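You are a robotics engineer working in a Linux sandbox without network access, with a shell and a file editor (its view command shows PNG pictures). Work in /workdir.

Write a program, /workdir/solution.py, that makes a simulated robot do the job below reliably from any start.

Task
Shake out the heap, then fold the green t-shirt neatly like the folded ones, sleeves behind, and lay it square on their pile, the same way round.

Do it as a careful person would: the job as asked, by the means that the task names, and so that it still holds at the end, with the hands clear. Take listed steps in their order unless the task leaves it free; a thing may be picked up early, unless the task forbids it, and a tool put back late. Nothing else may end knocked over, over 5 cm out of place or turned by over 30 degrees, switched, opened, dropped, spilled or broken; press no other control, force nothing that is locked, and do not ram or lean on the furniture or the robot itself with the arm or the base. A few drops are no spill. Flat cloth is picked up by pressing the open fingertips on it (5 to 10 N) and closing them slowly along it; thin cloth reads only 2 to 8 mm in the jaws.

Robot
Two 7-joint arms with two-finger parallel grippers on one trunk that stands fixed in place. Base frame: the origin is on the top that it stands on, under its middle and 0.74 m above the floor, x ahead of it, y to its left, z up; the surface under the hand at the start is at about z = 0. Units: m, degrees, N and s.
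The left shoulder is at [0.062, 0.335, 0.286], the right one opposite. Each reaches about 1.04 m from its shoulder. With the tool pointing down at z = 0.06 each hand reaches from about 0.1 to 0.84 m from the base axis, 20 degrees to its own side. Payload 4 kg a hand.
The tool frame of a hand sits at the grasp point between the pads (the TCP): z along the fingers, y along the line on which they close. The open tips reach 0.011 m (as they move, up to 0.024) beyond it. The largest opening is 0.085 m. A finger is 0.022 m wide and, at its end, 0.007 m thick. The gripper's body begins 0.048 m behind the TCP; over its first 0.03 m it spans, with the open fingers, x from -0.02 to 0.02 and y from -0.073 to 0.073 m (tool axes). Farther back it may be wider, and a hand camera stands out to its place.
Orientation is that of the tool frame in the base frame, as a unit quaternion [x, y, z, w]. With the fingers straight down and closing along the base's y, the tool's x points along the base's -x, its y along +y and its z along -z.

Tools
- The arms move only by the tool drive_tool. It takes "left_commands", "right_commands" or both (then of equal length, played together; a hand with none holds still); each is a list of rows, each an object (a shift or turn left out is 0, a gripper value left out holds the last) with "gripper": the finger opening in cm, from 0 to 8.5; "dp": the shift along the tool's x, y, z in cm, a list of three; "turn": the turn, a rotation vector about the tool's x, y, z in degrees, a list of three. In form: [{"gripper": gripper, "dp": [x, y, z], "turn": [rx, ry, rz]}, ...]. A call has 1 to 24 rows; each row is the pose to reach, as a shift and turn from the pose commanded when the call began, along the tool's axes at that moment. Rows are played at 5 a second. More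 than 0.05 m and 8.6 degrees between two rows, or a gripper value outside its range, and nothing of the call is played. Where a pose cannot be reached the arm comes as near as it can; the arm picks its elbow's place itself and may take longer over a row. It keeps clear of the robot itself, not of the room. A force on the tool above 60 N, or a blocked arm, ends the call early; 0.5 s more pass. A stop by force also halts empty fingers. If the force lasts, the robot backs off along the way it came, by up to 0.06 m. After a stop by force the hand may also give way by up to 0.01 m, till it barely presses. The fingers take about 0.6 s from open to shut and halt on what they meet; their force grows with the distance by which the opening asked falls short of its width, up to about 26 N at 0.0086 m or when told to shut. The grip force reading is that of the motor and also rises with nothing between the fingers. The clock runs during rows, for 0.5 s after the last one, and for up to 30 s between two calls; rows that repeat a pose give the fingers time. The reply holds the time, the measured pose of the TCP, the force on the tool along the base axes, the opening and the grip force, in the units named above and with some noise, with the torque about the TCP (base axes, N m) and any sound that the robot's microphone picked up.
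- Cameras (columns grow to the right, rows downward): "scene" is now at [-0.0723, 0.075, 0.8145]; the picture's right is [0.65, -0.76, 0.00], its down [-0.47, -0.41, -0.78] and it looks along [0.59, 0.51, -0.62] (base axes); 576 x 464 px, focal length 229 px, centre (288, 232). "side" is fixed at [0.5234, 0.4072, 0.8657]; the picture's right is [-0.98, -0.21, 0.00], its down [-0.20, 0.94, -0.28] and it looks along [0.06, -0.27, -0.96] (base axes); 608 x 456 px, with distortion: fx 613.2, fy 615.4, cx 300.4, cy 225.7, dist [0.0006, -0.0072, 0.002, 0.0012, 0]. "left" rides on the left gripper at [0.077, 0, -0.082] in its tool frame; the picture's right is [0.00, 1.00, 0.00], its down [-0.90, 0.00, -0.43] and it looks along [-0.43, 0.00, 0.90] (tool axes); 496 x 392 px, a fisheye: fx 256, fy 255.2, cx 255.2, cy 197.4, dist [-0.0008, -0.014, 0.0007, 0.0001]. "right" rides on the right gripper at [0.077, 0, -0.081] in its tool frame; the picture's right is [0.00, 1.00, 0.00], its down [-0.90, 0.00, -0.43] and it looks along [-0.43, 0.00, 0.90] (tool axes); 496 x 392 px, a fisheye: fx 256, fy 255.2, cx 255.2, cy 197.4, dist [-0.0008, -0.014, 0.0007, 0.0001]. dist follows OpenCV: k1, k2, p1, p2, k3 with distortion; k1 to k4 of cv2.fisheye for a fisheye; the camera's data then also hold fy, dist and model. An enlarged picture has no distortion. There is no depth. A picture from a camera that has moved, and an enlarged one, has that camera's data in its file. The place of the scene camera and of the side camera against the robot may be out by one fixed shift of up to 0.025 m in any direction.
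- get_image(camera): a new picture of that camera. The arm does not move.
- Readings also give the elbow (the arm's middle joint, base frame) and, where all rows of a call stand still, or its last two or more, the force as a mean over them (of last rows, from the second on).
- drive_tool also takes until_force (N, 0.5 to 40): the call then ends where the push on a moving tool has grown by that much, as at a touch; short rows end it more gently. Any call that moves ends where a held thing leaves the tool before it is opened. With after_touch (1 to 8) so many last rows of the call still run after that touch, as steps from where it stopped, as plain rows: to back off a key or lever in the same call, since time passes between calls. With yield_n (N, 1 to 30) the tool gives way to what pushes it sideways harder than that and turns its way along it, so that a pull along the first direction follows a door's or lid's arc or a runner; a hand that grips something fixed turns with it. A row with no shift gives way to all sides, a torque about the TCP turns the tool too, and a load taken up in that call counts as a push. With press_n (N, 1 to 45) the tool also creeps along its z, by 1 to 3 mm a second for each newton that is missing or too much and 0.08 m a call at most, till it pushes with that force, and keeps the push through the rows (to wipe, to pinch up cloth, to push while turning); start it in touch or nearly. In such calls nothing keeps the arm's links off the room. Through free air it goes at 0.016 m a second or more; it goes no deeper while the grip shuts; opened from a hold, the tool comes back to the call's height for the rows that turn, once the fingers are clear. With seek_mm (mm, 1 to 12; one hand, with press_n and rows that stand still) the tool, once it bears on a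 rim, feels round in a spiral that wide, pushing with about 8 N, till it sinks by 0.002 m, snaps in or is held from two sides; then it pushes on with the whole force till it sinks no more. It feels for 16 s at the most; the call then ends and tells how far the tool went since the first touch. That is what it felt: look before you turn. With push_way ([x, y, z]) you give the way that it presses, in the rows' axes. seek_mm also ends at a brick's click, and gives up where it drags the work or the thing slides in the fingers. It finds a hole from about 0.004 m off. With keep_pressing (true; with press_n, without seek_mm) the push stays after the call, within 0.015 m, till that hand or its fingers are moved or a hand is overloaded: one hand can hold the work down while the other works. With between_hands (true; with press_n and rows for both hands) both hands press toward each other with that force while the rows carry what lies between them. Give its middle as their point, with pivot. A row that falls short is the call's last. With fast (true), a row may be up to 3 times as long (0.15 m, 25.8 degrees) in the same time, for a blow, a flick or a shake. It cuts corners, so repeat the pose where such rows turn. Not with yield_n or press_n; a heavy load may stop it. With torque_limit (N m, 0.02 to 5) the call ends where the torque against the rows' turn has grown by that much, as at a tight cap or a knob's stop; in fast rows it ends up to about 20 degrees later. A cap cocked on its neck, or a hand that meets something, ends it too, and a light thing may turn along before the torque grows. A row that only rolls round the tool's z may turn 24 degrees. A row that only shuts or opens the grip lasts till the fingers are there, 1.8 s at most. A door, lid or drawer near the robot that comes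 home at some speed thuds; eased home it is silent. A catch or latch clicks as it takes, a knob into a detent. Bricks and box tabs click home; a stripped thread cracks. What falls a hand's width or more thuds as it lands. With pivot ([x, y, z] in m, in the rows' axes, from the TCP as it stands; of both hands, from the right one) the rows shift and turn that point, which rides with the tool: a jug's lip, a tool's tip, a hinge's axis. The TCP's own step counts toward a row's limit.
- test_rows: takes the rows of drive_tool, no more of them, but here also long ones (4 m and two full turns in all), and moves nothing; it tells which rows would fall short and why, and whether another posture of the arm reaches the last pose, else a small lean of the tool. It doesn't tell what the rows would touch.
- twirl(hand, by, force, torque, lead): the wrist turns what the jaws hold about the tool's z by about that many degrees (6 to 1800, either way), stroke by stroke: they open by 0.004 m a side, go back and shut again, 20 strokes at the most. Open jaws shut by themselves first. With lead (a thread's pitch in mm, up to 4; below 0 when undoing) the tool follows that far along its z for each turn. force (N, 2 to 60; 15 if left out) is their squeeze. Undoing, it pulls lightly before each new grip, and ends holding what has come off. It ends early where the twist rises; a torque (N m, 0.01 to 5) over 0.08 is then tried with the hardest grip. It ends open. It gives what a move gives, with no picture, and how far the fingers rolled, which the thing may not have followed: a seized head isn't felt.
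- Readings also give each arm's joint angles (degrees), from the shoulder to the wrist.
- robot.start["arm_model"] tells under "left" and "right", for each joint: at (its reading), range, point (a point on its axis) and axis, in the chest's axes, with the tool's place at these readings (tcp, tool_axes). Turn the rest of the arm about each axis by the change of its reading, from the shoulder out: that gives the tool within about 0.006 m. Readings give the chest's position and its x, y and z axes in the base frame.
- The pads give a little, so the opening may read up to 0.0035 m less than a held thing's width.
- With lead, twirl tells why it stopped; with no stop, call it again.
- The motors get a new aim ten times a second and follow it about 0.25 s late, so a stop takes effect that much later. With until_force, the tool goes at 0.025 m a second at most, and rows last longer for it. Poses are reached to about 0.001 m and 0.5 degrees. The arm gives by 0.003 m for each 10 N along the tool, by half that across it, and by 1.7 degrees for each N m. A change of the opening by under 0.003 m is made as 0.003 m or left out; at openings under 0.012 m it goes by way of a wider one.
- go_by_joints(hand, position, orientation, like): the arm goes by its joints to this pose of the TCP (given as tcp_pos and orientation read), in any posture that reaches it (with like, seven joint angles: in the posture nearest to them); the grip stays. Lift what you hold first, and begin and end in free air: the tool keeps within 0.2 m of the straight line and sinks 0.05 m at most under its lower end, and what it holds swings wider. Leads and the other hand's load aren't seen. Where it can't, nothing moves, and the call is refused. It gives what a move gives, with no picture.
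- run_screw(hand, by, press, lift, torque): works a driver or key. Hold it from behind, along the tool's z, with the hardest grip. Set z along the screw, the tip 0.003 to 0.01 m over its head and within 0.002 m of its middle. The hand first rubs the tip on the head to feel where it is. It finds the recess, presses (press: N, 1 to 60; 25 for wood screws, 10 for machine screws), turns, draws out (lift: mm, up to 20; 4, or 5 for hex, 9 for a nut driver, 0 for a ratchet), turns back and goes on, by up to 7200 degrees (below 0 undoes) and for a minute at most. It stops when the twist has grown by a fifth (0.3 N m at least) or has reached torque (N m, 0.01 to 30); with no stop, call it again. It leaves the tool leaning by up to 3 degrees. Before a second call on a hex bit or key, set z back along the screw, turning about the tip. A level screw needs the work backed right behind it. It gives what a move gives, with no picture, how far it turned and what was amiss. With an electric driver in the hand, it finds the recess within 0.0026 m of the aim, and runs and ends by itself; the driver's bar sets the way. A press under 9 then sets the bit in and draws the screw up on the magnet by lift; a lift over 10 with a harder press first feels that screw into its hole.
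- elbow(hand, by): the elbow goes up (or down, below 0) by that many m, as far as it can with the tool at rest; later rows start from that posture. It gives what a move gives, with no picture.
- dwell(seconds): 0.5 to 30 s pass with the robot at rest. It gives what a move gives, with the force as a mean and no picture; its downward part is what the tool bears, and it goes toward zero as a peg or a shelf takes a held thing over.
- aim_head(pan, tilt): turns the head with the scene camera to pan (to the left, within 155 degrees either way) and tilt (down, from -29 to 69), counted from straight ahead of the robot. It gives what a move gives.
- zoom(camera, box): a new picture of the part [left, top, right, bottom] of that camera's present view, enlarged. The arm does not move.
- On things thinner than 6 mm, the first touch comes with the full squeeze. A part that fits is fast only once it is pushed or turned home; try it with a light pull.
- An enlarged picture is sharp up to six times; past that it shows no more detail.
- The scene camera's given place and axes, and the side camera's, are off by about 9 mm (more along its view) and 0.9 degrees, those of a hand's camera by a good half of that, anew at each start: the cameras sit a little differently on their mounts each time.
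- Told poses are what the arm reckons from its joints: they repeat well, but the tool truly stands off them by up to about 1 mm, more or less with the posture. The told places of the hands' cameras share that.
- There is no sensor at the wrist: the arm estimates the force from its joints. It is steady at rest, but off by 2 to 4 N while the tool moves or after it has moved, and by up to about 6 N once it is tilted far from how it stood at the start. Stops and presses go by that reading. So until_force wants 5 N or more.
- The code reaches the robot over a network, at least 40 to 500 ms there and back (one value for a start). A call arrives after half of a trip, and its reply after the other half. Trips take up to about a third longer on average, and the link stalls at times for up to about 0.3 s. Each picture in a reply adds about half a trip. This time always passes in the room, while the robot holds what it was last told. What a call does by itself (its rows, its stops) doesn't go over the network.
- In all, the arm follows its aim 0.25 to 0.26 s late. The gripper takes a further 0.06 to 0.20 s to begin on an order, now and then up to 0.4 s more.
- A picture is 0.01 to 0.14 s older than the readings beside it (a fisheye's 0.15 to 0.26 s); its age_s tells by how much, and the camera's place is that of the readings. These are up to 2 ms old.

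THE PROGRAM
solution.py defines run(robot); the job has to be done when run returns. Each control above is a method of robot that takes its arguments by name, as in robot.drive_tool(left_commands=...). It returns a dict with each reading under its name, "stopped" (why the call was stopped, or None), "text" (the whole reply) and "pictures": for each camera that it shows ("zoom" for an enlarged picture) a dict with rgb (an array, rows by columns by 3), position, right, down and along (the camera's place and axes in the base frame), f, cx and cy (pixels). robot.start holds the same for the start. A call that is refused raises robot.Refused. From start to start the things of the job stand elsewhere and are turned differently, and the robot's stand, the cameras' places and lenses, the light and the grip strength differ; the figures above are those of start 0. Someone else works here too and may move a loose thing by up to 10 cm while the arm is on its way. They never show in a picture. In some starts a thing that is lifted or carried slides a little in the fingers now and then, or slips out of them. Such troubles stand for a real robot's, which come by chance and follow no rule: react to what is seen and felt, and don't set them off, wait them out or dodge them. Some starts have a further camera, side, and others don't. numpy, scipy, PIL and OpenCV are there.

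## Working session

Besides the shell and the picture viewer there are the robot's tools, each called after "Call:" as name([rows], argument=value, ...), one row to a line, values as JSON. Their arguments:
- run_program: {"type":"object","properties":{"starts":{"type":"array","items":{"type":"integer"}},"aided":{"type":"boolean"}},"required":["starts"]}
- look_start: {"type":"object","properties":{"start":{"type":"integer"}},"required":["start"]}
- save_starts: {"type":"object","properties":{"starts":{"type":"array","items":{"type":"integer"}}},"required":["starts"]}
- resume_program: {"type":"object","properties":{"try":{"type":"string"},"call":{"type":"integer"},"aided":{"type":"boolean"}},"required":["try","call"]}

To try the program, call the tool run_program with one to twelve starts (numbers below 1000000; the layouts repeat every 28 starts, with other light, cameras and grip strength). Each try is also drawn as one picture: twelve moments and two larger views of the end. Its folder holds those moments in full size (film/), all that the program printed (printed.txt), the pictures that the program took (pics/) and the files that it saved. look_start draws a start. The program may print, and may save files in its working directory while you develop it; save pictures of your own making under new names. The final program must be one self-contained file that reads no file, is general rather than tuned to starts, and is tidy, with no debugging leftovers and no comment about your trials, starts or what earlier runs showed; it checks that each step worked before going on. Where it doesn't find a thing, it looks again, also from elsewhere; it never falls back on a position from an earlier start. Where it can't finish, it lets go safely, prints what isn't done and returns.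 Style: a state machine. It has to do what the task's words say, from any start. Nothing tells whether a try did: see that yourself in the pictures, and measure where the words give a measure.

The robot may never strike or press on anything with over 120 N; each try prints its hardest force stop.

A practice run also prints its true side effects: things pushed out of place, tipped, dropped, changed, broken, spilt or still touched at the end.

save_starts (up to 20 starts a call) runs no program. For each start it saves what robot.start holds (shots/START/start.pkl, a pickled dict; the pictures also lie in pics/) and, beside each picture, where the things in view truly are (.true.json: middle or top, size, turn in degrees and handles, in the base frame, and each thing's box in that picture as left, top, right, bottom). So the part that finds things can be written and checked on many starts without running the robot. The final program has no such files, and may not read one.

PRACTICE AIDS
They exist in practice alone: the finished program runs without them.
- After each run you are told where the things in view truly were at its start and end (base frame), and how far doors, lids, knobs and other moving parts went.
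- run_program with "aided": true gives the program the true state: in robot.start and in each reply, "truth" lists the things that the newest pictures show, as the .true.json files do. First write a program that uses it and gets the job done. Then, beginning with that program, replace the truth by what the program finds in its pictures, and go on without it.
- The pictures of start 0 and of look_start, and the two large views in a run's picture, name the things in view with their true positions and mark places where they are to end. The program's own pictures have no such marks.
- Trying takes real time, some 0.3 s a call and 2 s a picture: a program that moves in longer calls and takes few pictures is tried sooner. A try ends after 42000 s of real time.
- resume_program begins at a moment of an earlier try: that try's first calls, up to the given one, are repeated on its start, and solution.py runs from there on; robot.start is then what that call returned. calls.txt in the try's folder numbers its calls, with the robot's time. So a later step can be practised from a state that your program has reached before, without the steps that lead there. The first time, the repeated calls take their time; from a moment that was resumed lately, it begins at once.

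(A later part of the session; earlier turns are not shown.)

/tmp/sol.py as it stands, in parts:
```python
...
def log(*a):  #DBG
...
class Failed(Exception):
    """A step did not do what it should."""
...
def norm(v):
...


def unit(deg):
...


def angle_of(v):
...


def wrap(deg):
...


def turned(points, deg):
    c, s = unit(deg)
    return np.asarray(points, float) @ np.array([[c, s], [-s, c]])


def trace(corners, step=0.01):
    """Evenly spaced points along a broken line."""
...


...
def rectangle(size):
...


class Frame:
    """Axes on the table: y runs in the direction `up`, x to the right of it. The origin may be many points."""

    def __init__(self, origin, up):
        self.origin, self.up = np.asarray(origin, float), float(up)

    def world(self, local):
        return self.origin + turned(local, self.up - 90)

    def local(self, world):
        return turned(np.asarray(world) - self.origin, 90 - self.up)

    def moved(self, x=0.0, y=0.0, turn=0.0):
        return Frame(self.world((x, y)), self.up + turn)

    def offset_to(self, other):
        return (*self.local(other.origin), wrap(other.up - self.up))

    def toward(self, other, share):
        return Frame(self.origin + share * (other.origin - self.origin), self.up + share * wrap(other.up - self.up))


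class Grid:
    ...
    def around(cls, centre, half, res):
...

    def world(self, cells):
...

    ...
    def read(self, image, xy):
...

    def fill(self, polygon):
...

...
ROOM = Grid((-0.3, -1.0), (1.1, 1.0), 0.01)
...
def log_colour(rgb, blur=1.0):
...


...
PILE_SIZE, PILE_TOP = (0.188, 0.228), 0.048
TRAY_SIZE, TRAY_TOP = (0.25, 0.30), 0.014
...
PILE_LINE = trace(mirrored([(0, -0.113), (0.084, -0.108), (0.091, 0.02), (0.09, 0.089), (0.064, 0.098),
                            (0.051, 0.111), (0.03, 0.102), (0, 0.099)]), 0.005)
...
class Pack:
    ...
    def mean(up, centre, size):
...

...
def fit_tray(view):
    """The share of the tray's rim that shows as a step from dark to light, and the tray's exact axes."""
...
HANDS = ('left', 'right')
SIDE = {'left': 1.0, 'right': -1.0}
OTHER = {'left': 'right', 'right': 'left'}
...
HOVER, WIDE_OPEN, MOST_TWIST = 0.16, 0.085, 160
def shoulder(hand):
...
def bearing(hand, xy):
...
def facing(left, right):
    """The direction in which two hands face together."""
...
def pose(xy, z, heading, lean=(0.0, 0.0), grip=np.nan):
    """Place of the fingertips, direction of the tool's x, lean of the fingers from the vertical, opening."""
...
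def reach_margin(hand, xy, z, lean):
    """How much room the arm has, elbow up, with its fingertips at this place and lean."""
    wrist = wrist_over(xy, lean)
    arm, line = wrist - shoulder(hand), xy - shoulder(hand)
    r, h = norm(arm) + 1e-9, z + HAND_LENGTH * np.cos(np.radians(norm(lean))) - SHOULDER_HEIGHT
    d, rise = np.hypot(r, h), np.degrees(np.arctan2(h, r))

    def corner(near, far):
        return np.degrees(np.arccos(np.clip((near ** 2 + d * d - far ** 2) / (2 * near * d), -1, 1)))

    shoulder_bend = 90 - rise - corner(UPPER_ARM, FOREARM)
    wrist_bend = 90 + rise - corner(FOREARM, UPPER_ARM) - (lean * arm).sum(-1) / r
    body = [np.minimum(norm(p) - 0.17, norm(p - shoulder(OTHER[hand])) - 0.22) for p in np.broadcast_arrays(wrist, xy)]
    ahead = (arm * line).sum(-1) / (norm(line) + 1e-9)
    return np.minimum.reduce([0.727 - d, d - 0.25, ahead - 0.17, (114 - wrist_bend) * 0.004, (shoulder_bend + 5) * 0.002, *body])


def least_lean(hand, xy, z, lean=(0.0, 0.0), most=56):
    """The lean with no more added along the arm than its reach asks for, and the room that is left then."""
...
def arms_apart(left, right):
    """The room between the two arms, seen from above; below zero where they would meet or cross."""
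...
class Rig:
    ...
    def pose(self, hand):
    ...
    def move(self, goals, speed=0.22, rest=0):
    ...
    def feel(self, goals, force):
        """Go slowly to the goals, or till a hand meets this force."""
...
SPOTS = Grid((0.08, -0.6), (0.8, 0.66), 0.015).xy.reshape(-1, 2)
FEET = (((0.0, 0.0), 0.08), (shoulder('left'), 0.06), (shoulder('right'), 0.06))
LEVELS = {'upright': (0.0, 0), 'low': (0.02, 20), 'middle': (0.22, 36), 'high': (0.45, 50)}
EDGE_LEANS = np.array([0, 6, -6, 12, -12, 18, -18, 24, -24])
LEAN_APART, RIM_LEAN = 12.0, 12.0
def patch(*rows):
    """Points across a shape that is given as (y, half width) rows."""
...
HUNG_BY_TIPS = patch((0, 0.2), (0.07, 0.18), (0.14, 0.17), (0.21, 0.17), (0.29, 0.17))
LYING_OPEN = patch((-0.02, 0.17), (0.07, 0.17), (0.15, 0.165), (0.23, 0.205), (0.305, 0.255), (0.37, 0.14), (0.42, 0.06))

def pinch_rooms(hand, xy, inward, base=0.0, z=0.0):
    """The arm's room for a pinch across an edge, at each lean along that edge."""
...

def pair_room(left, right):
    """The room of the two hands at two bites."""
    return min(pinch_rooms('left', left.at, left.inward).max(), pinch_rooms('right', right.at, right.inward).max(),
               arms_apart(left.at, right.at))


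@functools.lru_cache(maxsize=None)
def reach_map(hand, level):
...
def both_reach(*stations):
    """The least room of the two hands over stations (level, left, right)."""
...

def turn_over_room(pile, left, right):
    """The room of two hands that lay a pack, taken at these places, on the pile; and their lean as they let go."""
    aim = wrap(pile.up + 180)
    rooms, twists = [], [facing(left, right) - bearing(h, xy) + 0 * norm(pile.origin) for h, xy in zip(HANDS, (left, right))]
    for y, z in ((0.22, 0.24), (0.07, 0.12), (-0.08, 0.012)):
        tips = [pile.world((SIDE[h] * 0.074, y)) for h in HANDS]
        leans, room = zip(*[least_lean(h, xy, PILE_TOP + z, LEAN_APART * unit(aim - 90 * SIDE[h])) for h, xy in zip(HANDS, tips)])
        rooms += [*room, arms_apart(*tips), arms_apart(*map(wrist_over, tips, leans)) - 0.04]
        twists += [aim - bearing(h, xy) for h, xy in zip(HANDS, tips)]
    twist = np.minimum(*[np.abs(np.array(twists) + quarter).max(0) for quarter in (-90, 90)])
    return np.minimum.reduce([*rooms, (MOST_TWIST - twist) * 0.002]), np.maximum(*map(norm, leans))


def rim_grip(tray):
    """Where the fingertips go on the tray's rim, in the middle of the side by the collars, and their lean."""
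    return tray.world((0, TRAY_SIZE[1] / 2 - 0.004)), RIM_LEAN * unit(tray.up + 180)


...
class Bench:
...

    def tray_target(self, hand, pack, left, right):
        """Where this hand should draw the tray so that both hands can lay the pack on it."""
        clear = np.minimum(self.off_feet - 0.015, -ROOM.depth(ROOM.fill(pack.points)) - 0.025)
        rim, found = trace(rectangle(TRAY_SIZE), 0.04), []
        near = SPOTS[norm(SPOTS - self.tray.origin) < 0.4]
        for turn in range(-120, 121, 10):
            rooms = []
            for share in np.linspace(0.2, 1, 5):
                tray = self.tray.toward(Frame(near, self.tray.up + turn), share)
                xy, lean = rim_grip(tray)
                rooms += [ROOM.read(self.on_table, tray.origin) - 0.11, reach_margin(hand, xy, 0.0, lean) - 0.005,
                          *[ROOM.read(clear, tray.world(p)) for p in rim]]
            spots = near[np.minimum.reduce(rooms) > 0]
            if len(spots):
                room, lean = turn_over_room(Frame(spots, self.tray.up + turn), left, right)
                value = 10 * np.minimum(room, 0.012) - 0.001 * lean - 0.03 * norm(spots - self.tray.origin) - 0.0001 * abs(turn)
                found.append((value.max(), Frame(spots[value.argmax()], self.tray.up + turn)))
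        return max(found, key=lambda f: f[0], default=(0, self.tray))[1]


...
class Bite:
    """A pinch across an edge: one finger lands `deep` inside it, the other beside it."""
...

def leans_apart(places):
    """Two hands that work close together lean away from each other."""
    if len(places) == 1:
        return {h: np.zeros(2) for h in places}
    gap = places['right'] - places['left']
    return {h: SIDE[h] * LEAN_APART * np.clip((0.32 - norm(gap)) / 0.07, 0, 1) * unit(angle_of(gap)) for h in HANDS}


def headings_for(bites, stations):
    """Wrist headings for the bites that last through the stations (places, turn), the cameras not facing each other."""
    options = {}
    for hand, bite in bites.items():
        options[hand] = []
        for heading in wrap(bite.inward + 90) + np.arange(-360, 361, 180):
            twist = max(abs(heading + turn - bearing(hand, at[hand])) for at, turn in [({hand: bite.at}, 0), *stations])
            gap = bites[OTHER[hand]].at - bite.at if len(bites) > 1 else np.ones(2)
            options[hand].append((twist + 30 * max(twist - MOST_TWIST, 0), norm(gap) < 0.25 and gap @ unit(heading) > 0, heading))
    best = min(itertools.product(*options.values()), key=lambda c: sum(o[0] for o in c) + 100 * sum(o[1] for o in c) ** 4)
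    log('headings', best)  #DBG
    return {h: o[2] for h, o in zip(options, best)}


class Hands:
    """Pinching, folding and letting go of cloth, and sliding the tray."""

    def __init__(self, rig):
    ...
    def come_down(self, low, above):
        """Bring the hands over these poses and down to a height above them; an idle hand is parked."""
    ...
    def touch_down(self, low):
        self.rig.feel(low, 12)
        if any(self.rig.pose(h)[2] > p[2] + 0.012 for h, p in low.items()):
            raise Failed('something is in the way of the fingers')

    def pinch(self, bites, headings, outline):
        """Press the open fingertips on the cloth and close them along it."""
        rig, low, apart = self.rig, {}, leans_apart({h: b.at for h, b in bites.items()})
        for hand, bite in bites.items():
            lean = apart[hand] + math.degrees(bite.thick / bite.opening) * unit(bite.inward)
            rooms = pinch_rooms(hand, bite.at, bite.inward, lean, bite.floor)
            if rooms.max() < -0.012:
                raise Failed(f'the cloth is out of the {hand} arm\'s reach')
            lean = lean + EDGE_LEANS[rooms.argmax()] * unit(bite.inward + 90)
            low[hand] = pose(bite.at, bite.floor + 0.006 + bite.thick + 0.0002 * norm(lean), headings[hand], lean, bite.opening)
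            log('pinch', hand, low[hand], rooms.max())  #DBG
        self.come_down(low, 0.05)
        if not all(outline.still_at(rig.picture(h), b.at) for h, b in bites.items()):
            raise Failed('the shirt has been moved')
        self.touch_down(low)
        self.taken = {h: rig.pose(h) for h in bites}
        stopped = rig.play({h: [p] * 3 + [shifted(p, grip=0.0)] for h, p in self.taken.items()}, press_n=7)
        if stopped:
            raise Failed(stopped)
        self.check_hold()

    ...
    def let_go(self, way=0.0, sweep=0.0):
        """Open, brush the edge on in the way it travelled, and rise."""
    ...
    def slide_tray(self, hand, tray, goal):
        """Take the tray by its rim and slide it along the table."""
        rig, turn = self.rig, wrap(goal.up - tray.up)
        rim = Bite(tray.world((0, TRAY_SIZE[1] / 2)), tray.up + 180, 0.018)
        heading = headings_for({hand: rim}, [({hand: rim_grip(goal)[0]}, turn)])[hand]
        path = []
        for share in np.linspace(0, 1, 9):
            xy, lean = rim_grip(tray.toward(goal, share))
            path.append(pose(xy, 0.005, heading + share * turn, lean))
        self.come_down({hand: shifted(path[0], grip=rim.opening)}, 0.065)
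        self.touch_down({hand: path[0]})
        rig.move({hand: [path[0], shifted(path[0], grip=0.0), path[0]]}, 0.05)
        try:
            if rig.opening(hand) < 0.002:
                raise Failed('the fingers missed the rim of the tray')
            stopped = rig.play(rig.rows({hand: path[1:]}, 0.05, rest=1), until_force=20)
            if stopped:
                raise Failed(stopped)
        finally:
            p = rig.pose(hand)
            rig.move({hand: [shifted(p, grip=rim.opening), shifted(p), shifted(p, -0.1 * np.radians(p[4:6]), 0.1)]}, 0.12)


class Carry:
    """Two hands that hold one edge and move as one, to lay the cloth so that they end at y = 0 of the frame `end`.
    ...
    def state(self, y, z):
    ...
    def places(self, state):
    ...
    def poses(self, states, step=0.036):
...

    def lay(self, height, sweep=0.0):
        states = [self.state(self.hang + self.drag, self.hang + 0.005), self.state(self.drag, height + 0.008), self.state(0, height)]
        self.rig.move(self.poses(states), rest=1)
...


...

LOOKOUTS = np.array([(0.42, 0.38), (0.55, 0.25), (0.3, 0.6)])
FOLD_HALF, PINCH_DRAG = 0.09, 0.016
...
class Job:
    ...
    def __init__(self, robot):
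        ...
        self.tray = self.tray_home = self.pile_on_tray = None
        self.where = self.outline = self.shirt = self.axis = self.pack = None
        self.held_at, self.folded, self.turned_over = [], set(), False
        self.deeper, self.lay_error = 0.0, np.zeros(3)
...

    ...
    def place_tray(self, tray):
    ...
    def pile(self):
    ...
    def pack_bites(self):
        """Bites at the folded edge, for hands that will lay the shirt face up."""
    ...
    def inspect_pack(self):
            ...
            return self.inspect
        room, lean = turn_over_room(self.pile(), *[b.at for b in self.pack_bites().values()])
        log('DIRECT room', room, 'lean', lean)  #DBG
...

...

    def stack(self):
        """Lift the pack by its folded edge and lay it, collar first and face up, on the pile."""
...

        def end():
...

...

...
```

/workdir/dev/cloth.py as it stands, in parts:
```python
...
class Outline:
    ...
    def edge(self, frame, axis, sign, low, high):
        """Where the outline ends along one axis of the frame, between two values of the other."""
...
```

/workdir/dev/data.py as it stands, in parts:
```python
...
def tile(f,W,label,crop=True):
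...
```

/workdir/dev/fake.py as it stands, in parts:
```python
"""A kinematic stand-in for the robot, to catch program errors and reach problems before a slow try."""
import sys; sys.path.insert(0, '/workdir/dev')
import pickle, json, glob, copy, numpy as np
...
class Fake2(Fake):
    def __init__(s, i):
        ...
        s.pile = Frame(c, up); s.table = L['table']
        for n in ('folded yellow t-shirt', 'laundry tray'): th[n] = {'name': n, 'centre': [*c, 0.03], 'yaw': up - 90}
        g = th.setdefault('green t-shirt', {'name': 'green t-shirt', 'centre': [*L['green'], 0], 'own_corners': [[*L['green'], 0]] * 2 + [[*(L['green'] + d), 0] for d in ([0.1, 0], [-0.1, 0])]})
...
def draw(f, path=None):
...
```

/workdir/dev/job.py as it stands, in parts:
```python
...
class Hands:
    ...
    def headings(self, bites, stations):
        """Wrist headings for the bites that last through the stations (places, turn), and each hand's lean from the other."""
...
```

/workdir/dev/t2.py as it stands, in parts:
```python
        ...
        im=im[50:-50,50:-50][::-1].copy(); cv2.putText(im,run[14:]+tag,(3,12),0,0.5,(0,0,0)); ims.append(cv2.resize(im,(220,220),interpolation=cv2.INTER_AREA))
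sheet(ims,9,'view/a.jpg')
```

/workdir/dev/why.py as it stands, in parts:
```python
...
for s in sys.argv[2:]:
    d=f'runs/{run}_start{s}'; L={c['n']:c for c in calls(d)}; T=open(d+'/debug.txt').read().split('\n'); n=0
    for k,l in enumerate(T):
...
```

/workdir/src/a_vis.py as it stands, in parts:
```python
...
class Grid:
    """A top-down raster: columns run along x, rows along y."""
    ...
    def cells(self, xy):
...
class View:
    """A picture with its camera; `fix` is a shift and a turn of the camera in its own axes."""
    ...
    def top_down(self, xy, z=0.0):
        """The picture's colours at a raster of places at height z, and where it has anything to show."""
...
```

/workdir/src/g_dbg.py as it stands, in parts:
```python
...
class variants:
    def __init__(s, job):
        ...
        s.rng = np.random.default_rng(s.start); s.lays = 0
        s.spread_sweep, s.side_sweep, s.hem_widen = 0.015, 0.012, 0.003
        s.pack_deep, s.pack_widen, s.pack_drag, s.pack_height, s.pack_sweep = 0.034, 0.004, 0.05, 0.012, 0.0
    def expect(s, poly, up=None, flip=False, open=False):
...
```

```bash
cd /workdir && python3 - <<'EOF'
import re
def sub(f, a, b):
    s=open(f).read(); assert s.count(a)==1,(f,a,s.count(a)); open(f,'w').write(s.replace(a,b))
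def cut(f, a, b, new):
    s=open(f).read(); i=s.index(a); j=s.index(b,i) if b else len(s); open(f,'w').write(s[:i]+new+s[j:])
A,B,C,D,E,F='src/a_vis.py','src/b_cloth.py','src/c_rig.py','src/d_plan.py','src/e_hands.py','src/f_job.py'
sub(A,'''    c, s = unit(deg)
    return np.asarray(points, float) @ np.array([[c, s], [-s, c]])''','''    points = np.asarray(points, float)
    return points[..., :1] * unit(deg) + points[..., 1:] * unit(deg + 90)''')
sub(A,'''"""Axes on the table: y runs in the direction `up`, x to the right of it. The origin may be many points."""''','''"""Axes on the table, or many such: y runs in the direction `up`, x to the right of it."""''')
sub(A,"np.asarray(origin, float), float(up)","np.asarray(origin, float), up * 1.0")
sub(A,'''    def offset_to(self, other):''','''    def picked(self, which):
        return Frame(self.origin[which], self.up[which])

    def offset_to(self, other):''')
sub(C,'''    body = [np.minimum(norm(p) - 0.17, norm(p - shoulder(OTHER[hand])) - 0.22) for p in np.broadcast_arrays(wrist, xy)]''',
'''    body = [np.minimum(norm(p) - 0.125, norm(p - shoulder(OTHER[hand])) - 0.18) for p in np.broadcast_arrays(wrist, xy)]''')
sub(C,"d - 0.25, ahead","d - 0.245, ahead")
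sub(D,"FEET = (((0.0, 0.0), 0.08), (shoulder('left'), 0.06), (shoulder('right'), 0.06))","FEET = (((0.0, 0.0), 0.07), (shoulder('left'), 0.06), (shoulder('right'), 0.06))")
cut(D,'def pair_room','@functools','''def leans_apart(places):
    """Two hands that work close together lean away from each other."""
    if len(places) == 1:
        return {h: np.zeros(2) for h in places}
    gap = places['right'] - places['left']
    return {h: SIDE[h] * LEAN_APART * np.clip((0.32 - norm(gap)) / 0.07, 0, 1) * unit(angle_of(gap)) for h in HANDS}


def pinch_leans(bites):
    """The leans that give the hands most room at their bites, and the least room that is left."""
    leans, rooms = leans_apart({h: b.at for h, b in bites.items()}), []
    for hand, bite in bites.items():
        along = unit(bite.inward + 90)
        base = (leans[hand] @ along) * along + math.degrees(bite.thick / bite.opening) * unit(bite.inward)
        options = pinch_rooms(hand, bite.at, bite.inward, base, bite.floor)
        leans[hand] = base + EDGE_LEANS[options.argmax()] * along
        rooms.append(options.max())
    return leans, min(rooms)


def pair_room(left, right):
    return min(pinch_leans({'left': left, 'right': right})[1], arms_apart(left.at, right.at))


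''')
cut(D,'def turn_over_room','def rim_grip','''def pack_places(fold):
    """Where the two hands hold a pack by its folded edge, if they face the frame's way."""
    return [fold.world((-SIDE[h] * 0.074, 0.01)) for h in HANDS]


def stacking_room(pile):
    """For two hands that lay a pack on the pile: their room, their lean at the end and their twists on the way."""
    aim, rooms, twists = wrap(pile.up + 180), [], []
    for y, z in ((0.22, 0.24), (0.07, 0.12), (-0.08, 0.012)):
        tips = pack_places(pile.moved(0, y, 180))
        leans, room = zip(*[least_lean(h, xy, PILE_TOP + z, LEAN_APART * unit(aim - 90 * SIDE[h])) for h, xy in zip(HANDS, tips)])
        rooms += [*room, arms_apart(*tips), arms_apart(*map(wrist_over, tips, leans)) - 0.04]
        twists.append([aim - bearing(h, xy) for h, xy in zip(HANDS, tips)])
    return np.minimum.reduce(rooms), np.maximum(*map(norm, leans)), np.array(twists)


def twist_room(twists, places):
    """The room in the last joints for these twists after a pinch at these places, one camera at least turned outward."""
    first = [[facing(*places) - bearing(h, xy)] for h, xy in zip(HANDS, places)]
    low, high = np.minimum(twists.min(0), first), np.maximum(twists.max(0), first)
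    most = [np.maximum(high + quarters, -low - quarters).max(0) for quarters in ([[90], [-90]], 90, -90)]
    return (MOST_TWIST - np.minimum.reduce(most)) * 0.002


def trailed(frame, shift):
    """Where a frame ends if its origin is drawn along a straight line and its body trails behind."""
    back = angle_of(-shift)
    slant = np.tan(np.radians(wrap(frame.up - back)) / 2) * np.exp(-norm(shift) / 0.17)
    return Frame(frame.origin + shift, back + 2 * np.degrees(np.arctan(slant)))


''')
cut(D,'    def tray_target',None,'''    def tray_moves(self, hand):
        """The places to which this hand can slide the tray, and the points that its rim passes on the way to each."""
        spots = np.vstack([self.tray.origin, SPOTS[norm(SPOTS - self.tray.origin) < 0.42]])
        turns = np.array(sorted(range(-120, 121, 10), key=abs))
        goals = Frame(np.repeat(spots, len(turns), 0), self.tray.up + np.tile(turns, len(spots)))
        rim, passed = np.vstack([trace(rectangle(TRAY_SIZE), 0.05), (0, TRAY_SIZE[1] / 2 + 0.015)]), []
        for share in np.linspace(1, 0.2, 5):
            tray = self.tray.toward(goals, share)
            (xy, lean), points = rim_grip(tray), np.stack([tray.world(p) for p in rim], 1)
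            free = np.minimum.reduce([ROOM.read(self.on_table, tray.origin) - 0.115, reach_margin(hand, xy, 0.0, lean) - 0.005,
                                      ROOM.read(self.off_feet, points).min(1) - 0.015]) > 0
            free[0] = True
            goals, passed = goals.picked(free), [p[free] for p in (*passed, points)]
        return goals, np.hstack(passed)

    def pack_moves(self, fold):
        """The places to which both hands can draw a pack by its folded edge."""
        for far, turn in itertools.product(np.arange(0.06, 0.31, 0.04), range(-45, 46, 15)):
            way = [trailed(fold, share * far * unit(fold.up + 180 + turn)) for share in (0.3, 0.6, 1.0)]
            room = both_reach(*[(f.up, *pack_places(f)) for f in way], ('low', *pack_places(way[-1].moved(0, -0.03))))
            if room > 0.015 and all(self.room(f.world(PACK_ROOM)).min() > 0 for f in way):
                yield way[-1]

    def stacking_plan(self, hand, fold):
        """Where to draw the pack and where to slide the tray (None: leave it), so that both hands can stack them."""
        goals, passed = self.tray_moves(hand)
        room, lean, twists = stacking_room(goals)
        moved = np.arange(len(room)) > 0
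        cost = 0.002 * lean + 0.02 * moved + 0.03 * norm(goals.origin - self.tray.origin) + 0.0001 * np.abs(goals.up - self.tray.up)
        found = []
        for pack in (fold, *self.pack_moves(fold)):
            taken = ROOM.fill(fold.world(PACK_ROOM) if pack is fold else pack.world(PACK_ROOM))
            value = 10 * np.minimum(np.minimum(room, twist_room(twists, pack_places(pack))), 0.015) - cost
            value[moved & ROOM.read(taken, passed).any(1)] = -np.inf
            value -= 0.025 * (pack is not fold) + 0.03 * norm(pack.origin - fold.origin)
            best = value.argmax()
            found.append((value[best], None if pack is fold else pack, goals.picked(best) if best else None, room[best], twist_room(twists, pack_places(pack))[best], lean[best]))
        best = max(found, key=lambda f: f[0])
        log('PLAN stack', best[0], 'pack', best[1] and np.array(fold.offset_to(best[1])), 'tray', best[2] and np.array([*best[2].origin, wrap(best[2].up), best[2].up - self.tray.up]), 'room', *best[3:])  #DBG
        return best[1:3]
''')
sub(D,"fold.world(PACK_ROOM) if pack is fold else pack.world(PACK_ROOM)","pack.world(PACK_ROOM)")
sub(D,"LYING_OPEN = patch(","PACK_ROOM = trace(rectangle((0.24, 0.3)) + (0, 0.105), 0.06)\nLYING_OPEN = patch(")
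cut(E,'def leans_apart','def headings_for','')
cut(E,'''        rig, low, apart = self.rig, {}, leans_apart''','''        self.come_down(low, 0.05)''','''        rig, (leans, room) = self.rig, pinch_leans(bites)
        if room < -0.012:
            raise Failed('the cloth is out of reach')
        low = {h: pose(b.at, b.floor + 0.006 + b.thick + 0.0002 * norm(leans[h]), headings[h], leans[h], b.opening) for h, b in bites.items()}
        log('pinch', low, room)  #DBG
''')
sub(E,'''        self.rig.feel(low, 12)
        if any(self.rig.pose(h)[2] > p[2] + 0.012 for h, p in low.items()):
            raise Failed('something is in the way of the fingers')''','''        for _ in range(2):
            self.rig.feel(low, 12)
            if all(self.rig.pose(h)[2] < p[2] + 0.012 for h, p in low.items()):
                return
        raise Failed('something is in the way of the fingers')''')
sub(E,'''    def lay(self, height, sweep=0.0):''','''    def draw(self, fold, sweep):
        """Draw the cloth along the table from where its held edge lies."""
        way = [trailed(fold, share * (self.end.origin - fold.origin)) for share in np.linspace(0.2, 1, 5)]
        states = [np.array([*f.origin, 0.02, wrap(f.up), self.span]) for f in way]
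        self.rig.move(self.poses([*states, self.state(0, 0.01)], 0.028), rest=1)
        self.hands.let_go(self.end.up + 180, sweep)

    def lay(self, height, sweep=0.0):''')
# rim grip: fingers evenly on both sides of the rim
sub(E,"rim = Bite(tray.world((0, TRAY_SIZE[1] / 2)), tray.up + 180, 0.018)","rim = Bite(tray.world((0, TRAY_SIZE[1] / 2 + 0.003)), tray.up + 180, 0.021)")
sub(D,"tray.world((0, TRAY_SIZE[1] / 2 - 0.004))","tray.world((0, TRAY_SIZE[1] / 2 - 0.002))")
cut(F,'''        room, lean = turn_over_room(self.pile()''','''    def stack(self):''','''        if self.turned_over:
            return self.stack
        self.pack_goal, self.tray_goal = self.bench.stacking_plan(self.eye, pack.fold)
        if self.pack_goal and self.tries['draw_pack'] < 2:
            return self.draw_pack
        return self.fetch_tray if self.tray_goal and not self.pack_goal else self.stack

    def draw_pack(self):
        """Draw the pack out of the tray's way."""
        bites, fold = self.pack_bites(), self.pack.fold.moved(0, 0.01)
        span = norm(bites['left'].at - bites['right'].at)
        Carry(self.hands, bites, self.outline, self.pack_goal.moved(0, 0.025), -1, span, 0.0).draw(fold, self.v.draw_sweep)
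        self.axis = self.pack_goal
        self.where = self.axis.world((0, self.pack.length / 2))
        self.v.expect(Frame(self.where, self.axis.up).world(PILE_LINE))  #DBG
        return self.inspect_pack

    def fetch_tray(self):
        """Slide the tray to where both hands reach over the pile."""
        self.tray_home = self.tray_home or self.tray
        self.hands.slide_tray(self.eye, self.tray, self.tray_goal)
        self.place_tray(self.tray_goal)
        self.v.tray(self.tray_goal)  #DBG
        return self.inspect_pack

''')
sub(F,"        self.where = self.outline = self.shirt = self.axis = self.pack = None\n","        self.where = self.outline = self.shirt = self.axis = self.pack = self.pack_goal = self.tray_goal = None\n")
sub(F,"LOOKOUTS = np.array([(0.42, 0.38)","LOOKOUTS = np.array([(0.42, 0.46)")
sub('src/g_dbg.py',"s.spread_sweep, s.side_sweep, s.hem_widen = 0.015, 0.012, 0.003","s.spread_sweep, s.side_sweep, s.hem_widen, s.draw_sweep = 0.015, 0.012, 0.003, 0.015")
EOF
python3 dev/build.py /tmp/sol.py && time dev/dryall.sh 'PLAN (stack|final)|FAILED' $(seq 0 27) | sed -e 's/^clock [0-9.]* //' -e "s/'survey': 1, //; s/'fold_side': 2, 'fold_hem': 1, //; s/ side.*rooms//; s/'//g" | grep -v '^The shirt lies' | uniq | tr '\n' '|' | sed 's/== /\n/g' | cut -c1-520
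```

```text
1590 lines

start 0|{fetch: 1, shake_out: 1, spread: 3, fetch_tray: 1, stack: 1, return_tray: 1}|cpu 29.8 |PLAN final 0.073 [0.2   0.075] -15.0 [0.05  0.045] 0.023|PLAN stack 0.068 pack None tray [  0.365   0.315 -98.8   -60.   ] room 0.015 0.024 24.697|PLAN stack 0.101 pack None tray None room 0.015 0.024 24.616|
start 2|{shake_out: 1, spread: 1, fetch_tray: 1, stack: 1, return_tray: 1}|cpu 23.2 |PLAN final 0.067 [0.23 0.  ] 50.0 [0.019 0.031] 0.018|PLAN stack 0.047 pack [ 0.078 -0.29  12.417] tray [   0.38     0.255 -109.6    -70.   ] room 0.021 0.167 16.179|PLAN stack 0.081 pack None tray [   0.35    0.27 -100.    -60.  ] room 0.016 0.179 16.534|PLAN stack 0.117 pack None tray None room 0.016 0.179 16.534|
start 4|!!! J7 right [51.84885531809602, 25, 0, 85, 0, 70, -171.848855318096]|{shake_out: 1, spread: 1, fetch_tray: 1, stack: 1, return_tray: 1}|cpu 17.6 |PLAN final 0.048 [0.245 0.   ] 45.0 [0.026 0.009] 0.026|PLAN stack 0.045 pack [ 0.078 -0.29  12.417] tray [   0.365    0.27  -101.6    -50.   ] room 0.019 0.178 18.125|PLAN stack 0.079 pack None tray [   0.365    0.27  -101.6    -50.   ] room 0.019 0.178 18.125|PLAN stack 0.114 pack None tray None room 0.019 0.178 18.127|
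start 6|{shake_out: 1, spread: 3, fetch_tray: 1, stack: 1, return_tray: 1}|cpu 20.9 (!!! REACH, 3, (right, [0.089, -0.089, 0.059], 0.243))|PLAN final 0.04 [ 0.2   -0.015] -40.0 [0.013 0.015] 0.024|PLAN final 0.034 [ 0.2   -0.015] -35.0 [0.015 0.005] 0.016|PLAN stack 0.097 pack None tray [   0.515    0.165 -160.     -70.   ] room 0.016 0.028 12.0|PLAN stack 0.126 pack None tray None room 0.016 0.027 12.0|
start 8|{shake_out: 1, spread: 1, fetch_tray: 1, stack: 1, return_tray: 1}|cpu 16.8 (!!! REACH, 1, (right, [0.086, -0.1, 0.072], 0.245))|PLAN final 0.035 [0.2 0. ] -40.0 [0.011 0.015] 0.021|PLAN stack 0.097 pack None tray [   0.515    0.165 -160.     -70.   ] room 0.016 0.028 12.0|PLAN stack 0.126 pack None tray None room 0.016 0.027 12.0|
start 10|{shake_out: 1, spread: 1, fetch_tray: 1, stack: 1, return_tray: 1}|cpu 16.8 |PLAN final 0.064 [0.185 0.06 ] -15.0 [0.025 0.023] 0.022|PLAN stack 0.072 pack None tray [  0.395   0.3   -95.6   -60.   ] room 0.017 0.025 23.634|PLAN stack 0.099 pack None tray None room 0.017 0.025 25.357|
start 12|{fetch: 1, shake_out: 1, spread: 3, fetch_tray: 1, stack: 1, return_tray: 1}|cpu 29.1 |PLAN final 0.046 [ 0.23 -0.18] 60.0 [0.013 0.031] 0.008|PLAN stack 0.103 pack None tray [   0.65    -0.195 -147.6    -10.   ] room 0.017 0.181 12.0|PLAN stack 0.126 pack None tray None room 0.017 0.181 12.0|
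start 14|{fetch: 1, shake_out: 1, spread: 1, fetch_tray: 1, stack: 1, return_tray: 1}|cpu 22.8 (!!! REACH, 2, (left, [0.093, 0.084, 0.072], 0.244))|PLAN final 0.047 [0.23  0.015] 55.0 [0.009 0.031] 0.016|PLAN stack 0.039 pack [ 0.078 -0.29  12.417] tray [   0.38     0.285 -104.     -60.   ] room 0.02 0.174 20.063|PLAN stack 0.074 pack None tray [  0.35   0.3  -94.   -50.  ] room 0.015 0.187 20.457|PLAN stack 0.106 pack None tray None room 0.016 0.187 22.097|
start 16|{shake_out: 1, spread: 1, fetch_tray: 1, stack: 1, return_tray: 1}|cpu 20.3 |PLAN final -0.022 [0.23 0.18] -60.0 [ 0.013 -0.009] 0.008|PLAN stack 0.069 pack [-0.   -0.14  0.  ] tray [   0.53    -0.195 -178.8    -50.   ] room 0.025 0.017 12.0|PLAN stack 0.099 pack None tray [   0.53    -0.195 -178.8    -50.   ] room 0.025 0.017 12.0|PLAN stack 0.126 pack None tray None room 0.025 0.016 12.0|
start 18|{shake_out: 1, spread: 3, fetch_tray: 1, stack: 1, return_tray: 1}|cpu 21.4 (!!! REACH, 18, (right, [0.077, -0.119, 0.032], 0.235))|PLAN final -0.015 [ 0.185 -0.015] -40.0 [ 0.003 -0.005] 0.009|PLAN stack 0.098 pack None tray [   0.53     0.165 -164.8    -80.   ] room 0.019 0.048 12.0|PLAN stack 0.126 pack None tray None room 0.019 0.047 12.0|
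start 20|{fetch: 1, shake_out: 1, spread: 1, fetch_tray: 1, stack: 1, return_tray: 1}|cpu 20.8 |PLAN final 0.044 [ 0.26  -0.015] 55.0 [0.02  0.009] 0.018|PLAN stack 0.046 pack [-0.  -0.3  0. ] tray [   0.395    0.255 -114.8    -70.   ] room 0.017 0.16 16.802|PLAN stack 0.08 pack None tray [   0.395    0.255 -114.8    -70.   ] room 0.017 0.16 16.802|PLAN stack 0.117 pack None tray None room 0.018 0.16 16.749|
start 22|{shake_out: 1, spread: 3, fetch_tray: 1, stack: 1, return_tray: 1}|cpu 18.7 |PLAN final -0.02 [ 0.26 -0.03] 60.0 [ 0.011 -0.005] 0.001|PLAN stack 0.047 pack [ 0.  -0.3  0. ] tray [   0.365    0.255 -108.     -70.   ] room 0.018 0.168 16.102|PLAN stack 0.081 pack None tray [   0.365    0.255 -108.     -70.   ] room 0.018 0.168 16.102|PLAN stack 0.118 pack None tray None room 0.018 0.169 16.039|
start 24|{fetch: 1, shake_out: 1, spread: 3, fetch_tray: 1, stack: 1, return_tray: 1}|cpu 26.7 |PLAN final 0.071 [0.215 0.015] 40.0 [0.025 0.039] 0.026|PLAN stack 0.046 pack [ 0.15  -0.26  24.746] tray [  0.35   0.27 -96.8  -50.  ] room 0.018 0.184 17.498|PLAN stack 0.08 pack None tray [  0.35   0.27 -96.8  -50.  ] room 0.018 0.184 17.498|PLAN stack 0.115 pack None tray None room 0.018 0.184 17.498|
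start 26|{fetch: 1, shake_out: 1, spread: 1, fetch_tray: 1, stack: 1, return_tray: 1}|cpu 18.8 |PLAN final 0.056 [0.245 0.   ] 50.0 [0.021 0.017] 0.023|PLAN stack 0.046 pack [ 0.078 -0.29  12.417] tray [  0.365   0.27  -98.    -60.   ] room 0.021 0.184 17.512|PLAN stack 0.08 pack None tray [  0.365   0.27  -98.    -60.   ] room 0.021 0.184 17.512|PLAN stack 0.115 pack None tray None room 0.021 0.185 17.44|
start 1|{fetch: 1, shake_out: 1, spread: 1, fetch_tray: 1, stack: 1, return_tray: 1}|cpu 24.7 |PLAN final 0.041 [ 0.215 -0.195] 50.0 [0.016 0.023] 0.01|PLAN stack 0.103 pack None tray [   0.65    -0.195 -147.6    -10.   ] room 0.017 0.172 12.0|PLAN stack 0.126 pack None tray None room 0.017 0.172 12.0|
start 3|{fetch: 1, shake_out: 1, spread: 3, fetch_tray: 1, stack: 1, return_tray: 1}|cpu 30.3 |PLAN final 0.063 [ 0.26 -0.03] 50.0 [0.029 0.023] 0.023|PLAN stack 0.049 pack [-0.  -0.3  0. ] tray [   0.38     0.255 -109.6    -60.   ] room 0.021 0.16 16.179|PLAN stack 0.083 pack None tray [   0.38     0.255 -109.6    -60.   ] room 0.021 0.159 16.179|PLAN stack 0.118 pack None tray None room 0.021 0.16 16.185|
start 5|{fetch: 1, shake_out: 1, spread: 1, fetch_tray: 1, stack: 1, return_tray: 1}|cpu 25.2 |PLAN final 0.063 [0.23  0.015] 50.0 [0.017 0.031] 0.018|PLAN stack 0.044 pack [ 0.078 -0.29  12.417] tray [   0.395    0.255 -114.8    -70.   ] room 0.017 0.16 16.802|PLAN stack 0.078 pack None tray [   0.395    0.255 -114.8    -70.   ] room 0.017 0.16 16.802|PLAN stack 0.117 pack None tray None room 0.018 0.161 16.736|
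start 7|{shake_out: 1, spread: 1, fetch_tray: 1, stack: 1, return_tray: 1}|cpu 22.1 |PLAN final 0.039 [ 0.185 -0.015] -35.0 [0.014 0.015] 0.012|PLAN stack 0.074 pack [ 0.042 -0.042 12.546] tray [   0.395    0.15  -106.8    -20.   ] room 0.019 0.027 11.165|PLAN stack 0.101 pack None tray [   0.395    0.15  -106.8    -20.   ] room 0.019 0.028 11.165|PLAN stack 0.128 pack None tray None room 0.018 0.028 11.146|
start 9|{shake_out: 1, spread: 3, fetch_tray: 1, stack: 1, return_tray: 1}|cpu 20.3 (!!! REACH, 6, (right, [0.092, -0.09, 0.032], 0.242))|PLAN final 0.036 [0.2   0.015] -40.0 [0.007 0.023] 0.016|PLAN final 0.029 [ 0.185 -0.015] -35.0 [0.014 0.005] 0.012|PLAN stack 0.096 pack None tray [   0.515    0.165 -162.8    -80.   ] room 0.016 0.038 12.0|PLAN stack 0.126 pack None tray None room 0.016 0.037 12.0|
start 11|{fetch: 1, shake_out: 1, spread: 1, fetch_tray: 1, stack: 1, return_tray: 1}|cpu 21.7 |PLAN final 0.063 [0.23  0.015] 50.0 [0.017 0.031] 0.018|PLAN stack 0.043 pack [ 0.078 -0.29  12.417] tray [   0.38    0.27 -111.6   -60.  ] room 0.016 0.162 18.052|PLAN stack 0.077 pack None tray [   0.38    0.27 -111.6   -60.  ] room 0.016 0.162 18.052|PLAN stack 0.114 pack None tray None room 0.016 0.163 17.988|
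start 13|{shake_out: 1, spread: 1, fetch_tray: 1, stack: 1, return_tray: 1}|cpu 19.2 |PLAN final 0.044 [ 0.275 -0.06 ] 55.0 [0.028 0.009] 0.018|PLAN stack 0.054 pack [-0.  -0.3  0. ] tray [  0.335   0.255 -97.6   -50.   ] room 0.017 0.182 14.843|PLAN stack 0.088 pack None tray [  0.335   0.255 -97.6   -50.   ] room 0.017 0.182 14.843|PLAN stack 0.12 pack None tray None room 0.017 0.183 14.772|
start 15|{shake_out: 1, spread: 2, fetch_tray: 1, stack: 1, return_tray: 1}|cpu 24.5 |PLAN final 0.047 [0.26 0.  ] 60.0 [0.009 0.031] 0.011|PLAN stack 0.041 pack [-0.  -0.3 -0. ] tray [   0.44    0.24 -123.6   -80.  ] room 0.017 0.151 17.539|PLAN stack 0.075 pack None tray [   0.44    0.24 -123.6   -80.  ] room 0.017 0.151 17.539|PLAN stack 0.112 pack None tray None room 0.017 0.152 18.991|
start 17|{shake_out: 1, spread: 1, fetch_tray: 1, stack: 1, return_tray: 1}|cpu 21.8 |PLAN final 0.072 [0.2 0. ] 30.0 [0.032 0.051] 0.029|PLAN stack 0.048 pack [ 0.13  -0.225 23.355] tray [   0.35    0.27 -100.8   -60.  ] room 0.016 0.177 16.665|PLAN stack 0.08 pack None tray [   0.35    0.27 -100.8   -60.  ] room 0.016 0.177 16.665|PLAN stack 0.117 pack None tray None room 0.016 0.178 16.6|
start 19|{fetch: 1, shake_out: 1, spread: 1, fetch_tray: 1, stack: 1, return_tray: 1}|cpu 26.4 |PLAN final 0.071 [0.215 0.015] 40.0 [0.025 0.037] 0.026|PLAN stack 0.046 pack [ 0.15  -0.26  24.746] tray [   0.35    0.27 -102.8   -60.  ] room 0.015 0.174 16.992|PLAN stack 0.08 pack None tray [   0.35    0.27 -102.8   -60.  ] room 0.015 0.174 16.992|PLAN stack 0.116 pack None tray None room 0.015 0.174 16.927|
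start 21|{shake_out: 1, spread: 3, fetch_tray: 1, stack: 1, return_tray: 1}|cpu 18.9 (!!! REACH, 7, (right, [0.083, -0.095, 0.032], 0.238))|PLAN final 0.03 [ 0.2   -0.015] -40.0 [0.013 0.005] 0.024|PLAN final 0.019 [0.2 0. ] -45.0 [0.002 0.015] 0.011|PLAN stack 0.097 pack None tray [   0.53    0.15 -163.6   -80.  ] room 0.021 0.039 12.0|PLAN stack 0.126 pack None tray None room 0.021 0.039 12.0|
start 23|{fetch: 1, shake_out: 1, spread: 1, fetch_tray: 1, stack: 1, return_tray: 1}|cpu 17.0 |PLAN final 0.044 [ 0.29  -0.045] 55.0 [0.023 0.005] 0.02|PLAN stack 0.049 pack [-0.  -0.3  0. ] tray [   0.35    0.27 -101.6   -60.  ] room 0.016 0.176 16.796|PLAN stack 0.083 pack None tray [   0.35    0.27 -101.6   -60.  ] room 0.016 0.176 16.796|PLAN stack 0.117 pack None tray None room 0.016 0.176 16.731|
start 25|{shake_out: 1, spread: 1, fetch_tray: 1, stack: 1, return_tray: 1}|cpu 17.1 |PLAN final 0.065 [0.215 0.015] -40.0 [0.023 0.025] 0.024|PLAN stack 0.096 pack None tray [   0.53     0.165 -164.8    -80.   ] room 0.019 0.048 12.0|PLAN stack 0.126 pack None tray None room 0.019 0.047 12.0|
start 27|{shake_out: 1, spread: 5, fetch_tray: 1, stack: 1, return_tray: 1}|cpu 31.4 |PLAN final 0.022 [0.245 0.165] -65.0 [0.008 0.009] 0.009|PLAN stack 0.071 pack [ 0.   -0.14  0.  ] tray [   0.575   -0.195 -176.8    -40.   ] room 0.038 0.02 12.0|PLAN stack 0.1 pack None tray [   0.575   -0.195 -176.8    -40.   ] room 0.038 0.02 12.0|PLAN stack 0.126 pack None tray None room 0.039 0.019 12.0|
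real	5m21.924s
user	9m48.889s
sys	0m23.148s
```

```bash
cd /workdir && cat > dev/new.py <<'EOF'
"""Helpers for runs made by the src/ program."""
import sys; sys.path.insert(0,'/workdir/src')
import json, glob, os, re, numpy as np, cv2
import a_vis; a_vis.log = lambda *a: None
from f_job import *
def calls(run): return [json.loads(l) for l in open(run+'/log.jsonl')]
def files(run):
    L=[d for d in calls(run) if d['name'] in ('zoom','get_image')]
    fs=[f for f in sorted(glob.glob(run+'/pics/*.png')) if not os.path.basename(f).startswith('000')]
    assert len(fs)==len(L),(len(fs),len(L))
    return {d['n']:f for d,f in zip(L,fs)}
def pic(f):
    j=json.load(open(f[:-4]+'.json')); j['rgb']=cv2.imread(f)[:,:,::-1].copy(); return j
def truth(run,n):
    out={}
    for d in calls(run)[:n]:
        t=d['rep'].get('truth'); t=t.get('things') if isinstance(t,dict) else t
        out.update({x['name']:x for x in t or []})
    return out
def nums(l): return [float(x) for x in re.findall(r'-?\d+\.?\d*(?:e-?\d+)?',l)]
def sheet(ims,cols,out):
    ims=list(ims)
    while len(ims)%cols: ims.append(ims[0]*0)
    cv2.imwrite(out,np.vstack([np.hstack(ims[k:k+cols]) for k in range(0,len(ims),cols)])[:,:,::-1])
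EOF
python3 - <<'EOF'
import sys; sys.path.insert(0,'/workdir/dev')
from new import *
print(list(pic(list(files('runs/012_start28').values())[2]).keys()))
ims=[]; G=Grid((-0.15,-0.75),(1.0,0.95),0.004)
for s in (28,29,30,32,34,35,39,40,42,45,50,52):
    run=f'runs/012_start{s}'; F=files(run); V=[View(pic(F[k])) for k in sorted(F)[:4]]
    t=truth(run,30)['laundry tray']
    print(s,[(round(a,2),round(float(norm(b.origin-t['centre'][:2])),2)) for a,b in map(find_tray,V)])
    tab=np.array(nums(re.search(r'TABLE (.*) green',open(run+'/debug.txt').read()).group(1))).reshape(-1,2)
    a,sa=V[2].top_down(G.xy); b,sb=V[3].top_down(G.xy); use=sa&((G.xy[...,1]>-0.05)|~sb)
    im=np.where(use[...,None],a,b*sb[...,None]).astype(np.uint8).copy()
    cv2.polylines(im,[np.rint(G.cells(tab)).astype(np.int32)],True,(0,0,255),1)
    im=np.ascontiguousarray(im.transpose(1,0,2)[::-1,::-1]); cv2.putText(im,str(s),(3,16),0,0.6,(255,0,0),2); ims.append(im)
sheet(ims,4,'view/a.jpg')
EOF
```

```text
['position', 'right', 'down', 'along', 'f', 'cx', 'cy', 'fy', 'dist', 'model', 'age_s', 'rgb']
28 [(0.27, 0.06), (0.27, 0.06), (0.33, 0.03), (0.09, 1.09)]
29 [(0.36, 0.06), (0.36, 0.06), (0.32, 0.04), (0.3, 0.01)]
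30 [(0.26, 0.01), (0.2, 0.02), (0.27, 0.02), (0.08, 0.75)]
32 [(0.11, 0.23), (0.11, 0.24), (0.31, 0.01), (0.13, 1.03)]
34 [(0.31, 0.03), (0.31, 0.03), (0.32, 0.0), (0.12, 1.36)]
35 [(0.3, 0.05), (0.3, 0.05), (0.35, 0.02), (0.1, 1.32)]
39 [(0.12, 0.52), (0.19, 0.03), (0.21, 0.96), (0.09, 0.95)]
40 [(0.29, 0.04), (0.29, 0.03), (0.27, 0.76), (0.31, 0.01)]
42 [(0.17, 0.01), (0.11, 0.48), (0.21, 0.96), (0.08, 0.79)]
45 [(0.16, 0.52), (0.14, 0.28), (0.28, 0.01), (0.12, 1.27)]
50 [(0.12, 0.27), (0.12, 0.26), (0.32, 0.01), (0.11, 1.03)]
52 [(0.25, 0.03), (0.27, 0.03), (0.3, 0.01), (0.1, 1.58)]
```

View /workdir/view/a.jpg

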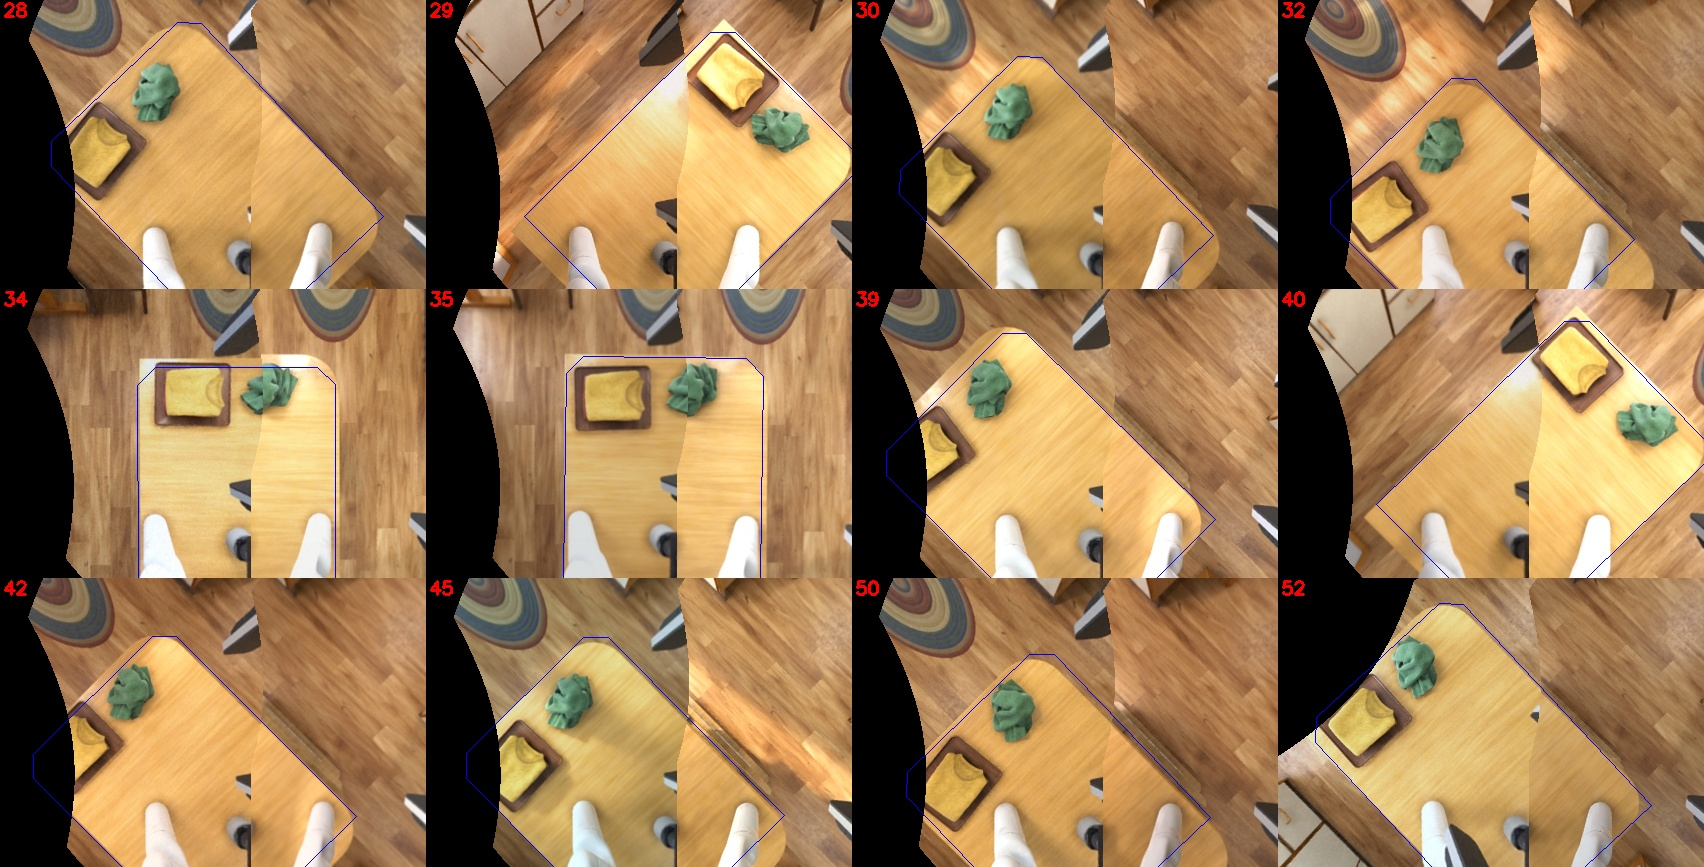

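```bash
cd /workdir && python3 - <<'EOF'
import sys; sys.path.insert(0,'/workdir/dev')
from new import *
rim = trace(rectangle(TRAY_SIZE), 0.008); rim = rim[np.abs(rim / TRAY_SIZE).min(1) < 0.4]; outward = np.trunc(rim / TRAY_SIZE * 2.01)
for s,n in ((28,9),(28,22),(28,24),(30,9),(30,31),(42,20),(45,9),(52,33),(39,9),(42,11)):
    run=f'runs/012_start{s}'; v=View(pic(files(run)[n])); fit,f=fit_tray(v)
    grid = Grid.around(f.origin, 0.26, 0.001); light = log_colour(v.top_down(grid.xy, TRAY_TOP - 0.002)[0], 1.5).mean(-1)
    out=[]
    for d in (0.003,0.005,0.007):
        st=grid.read(light, f.world(rim + d * outward)) - grid.read(light, f.world(rim - d * outward)); out.append((st>0.15).mean().round(2))
    offs=np.arange(-0.012,0.0121,0.001); edge=[]
    for o in ((1,0),(-1,0),(0,1),(0,-1)):
        m=(outward==o).all(1); pr=np.array([grid.read(light,f.world(rim[m]+d*outward[m])).mean() for d in offs]); edge.append(round(1000*(offs[np.diff(pr).argmax()]+0.0005),1))
    print(s,n,round(fit,2),out,edge)
EOF
```

```text
28 9 0.64 [np.float64(0.64), np.float64(0.69), np.float64(0.69)] [np.float64(1.5), np.float64(1.5), np.float64(-0.5), np.float64(10.5)]
28 22 0.5 [np.float64(0.5), np.float64(0.5), np.float64(0.5)] [np.float64(4.5), np.float64(-0.5), np.float64(-1.5), np.float64(11.5)]
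28 24 0.66 [np.float64(0.65), np.float64(0.7), np.float64(0.72)] [np.float64(2.5), np.float64(1.5), np.float64(-0.5), np.float64(11.5)]
30 9 0.86 [np.float64(0.85), np.float64(0.88), np.float64(0.89)] [np.float64(-2.5), np.float64(-1.5), np.float64(-0.5), np.float64(1.5)]
30 31 0.85 [np.float64(0.85), np.float64(0.88), np.float64(0.92)] [np.float64(-1.5), np.float64(-2.5), np.float64(1.5), np.float64(0.5)]
42 20 0.83 [np.float64(0.83), np.float64(0.98), np.float64(1.0)] [np.float64(1.5), np.float64(1.5), np.float64(-1.5), np.float64(-6.5)]
45 9 0.97 [np.float64(0.96), np.float64(1.0), np.float64(1.0)] [np.float64(-0.5), np.float64(-9.5), np.float64(-2.5), np.float64(-3.5)]
52 33 0.9 [np.float64(0.89), np.float64(0.88), np.float64(0.89)] [np.float64(-3.5), np.float64(-2.5), np.float64(0.5), np.float64(-0.5)]
39 9 0.06 [np.float64(0.06), np.float64(0.06), np.float64(0.05)] [np.float64(11.5), np.float64(8.5), np.float64(0.5), np.float64(5.5)]
42 11 0.22 [np.float64(0.2), np.float64(0.25), np.float64(0.23)] [np.float64(3.5), np.float64(-0.5), np.float64(-1.5), np.float64(-0.5)]
```

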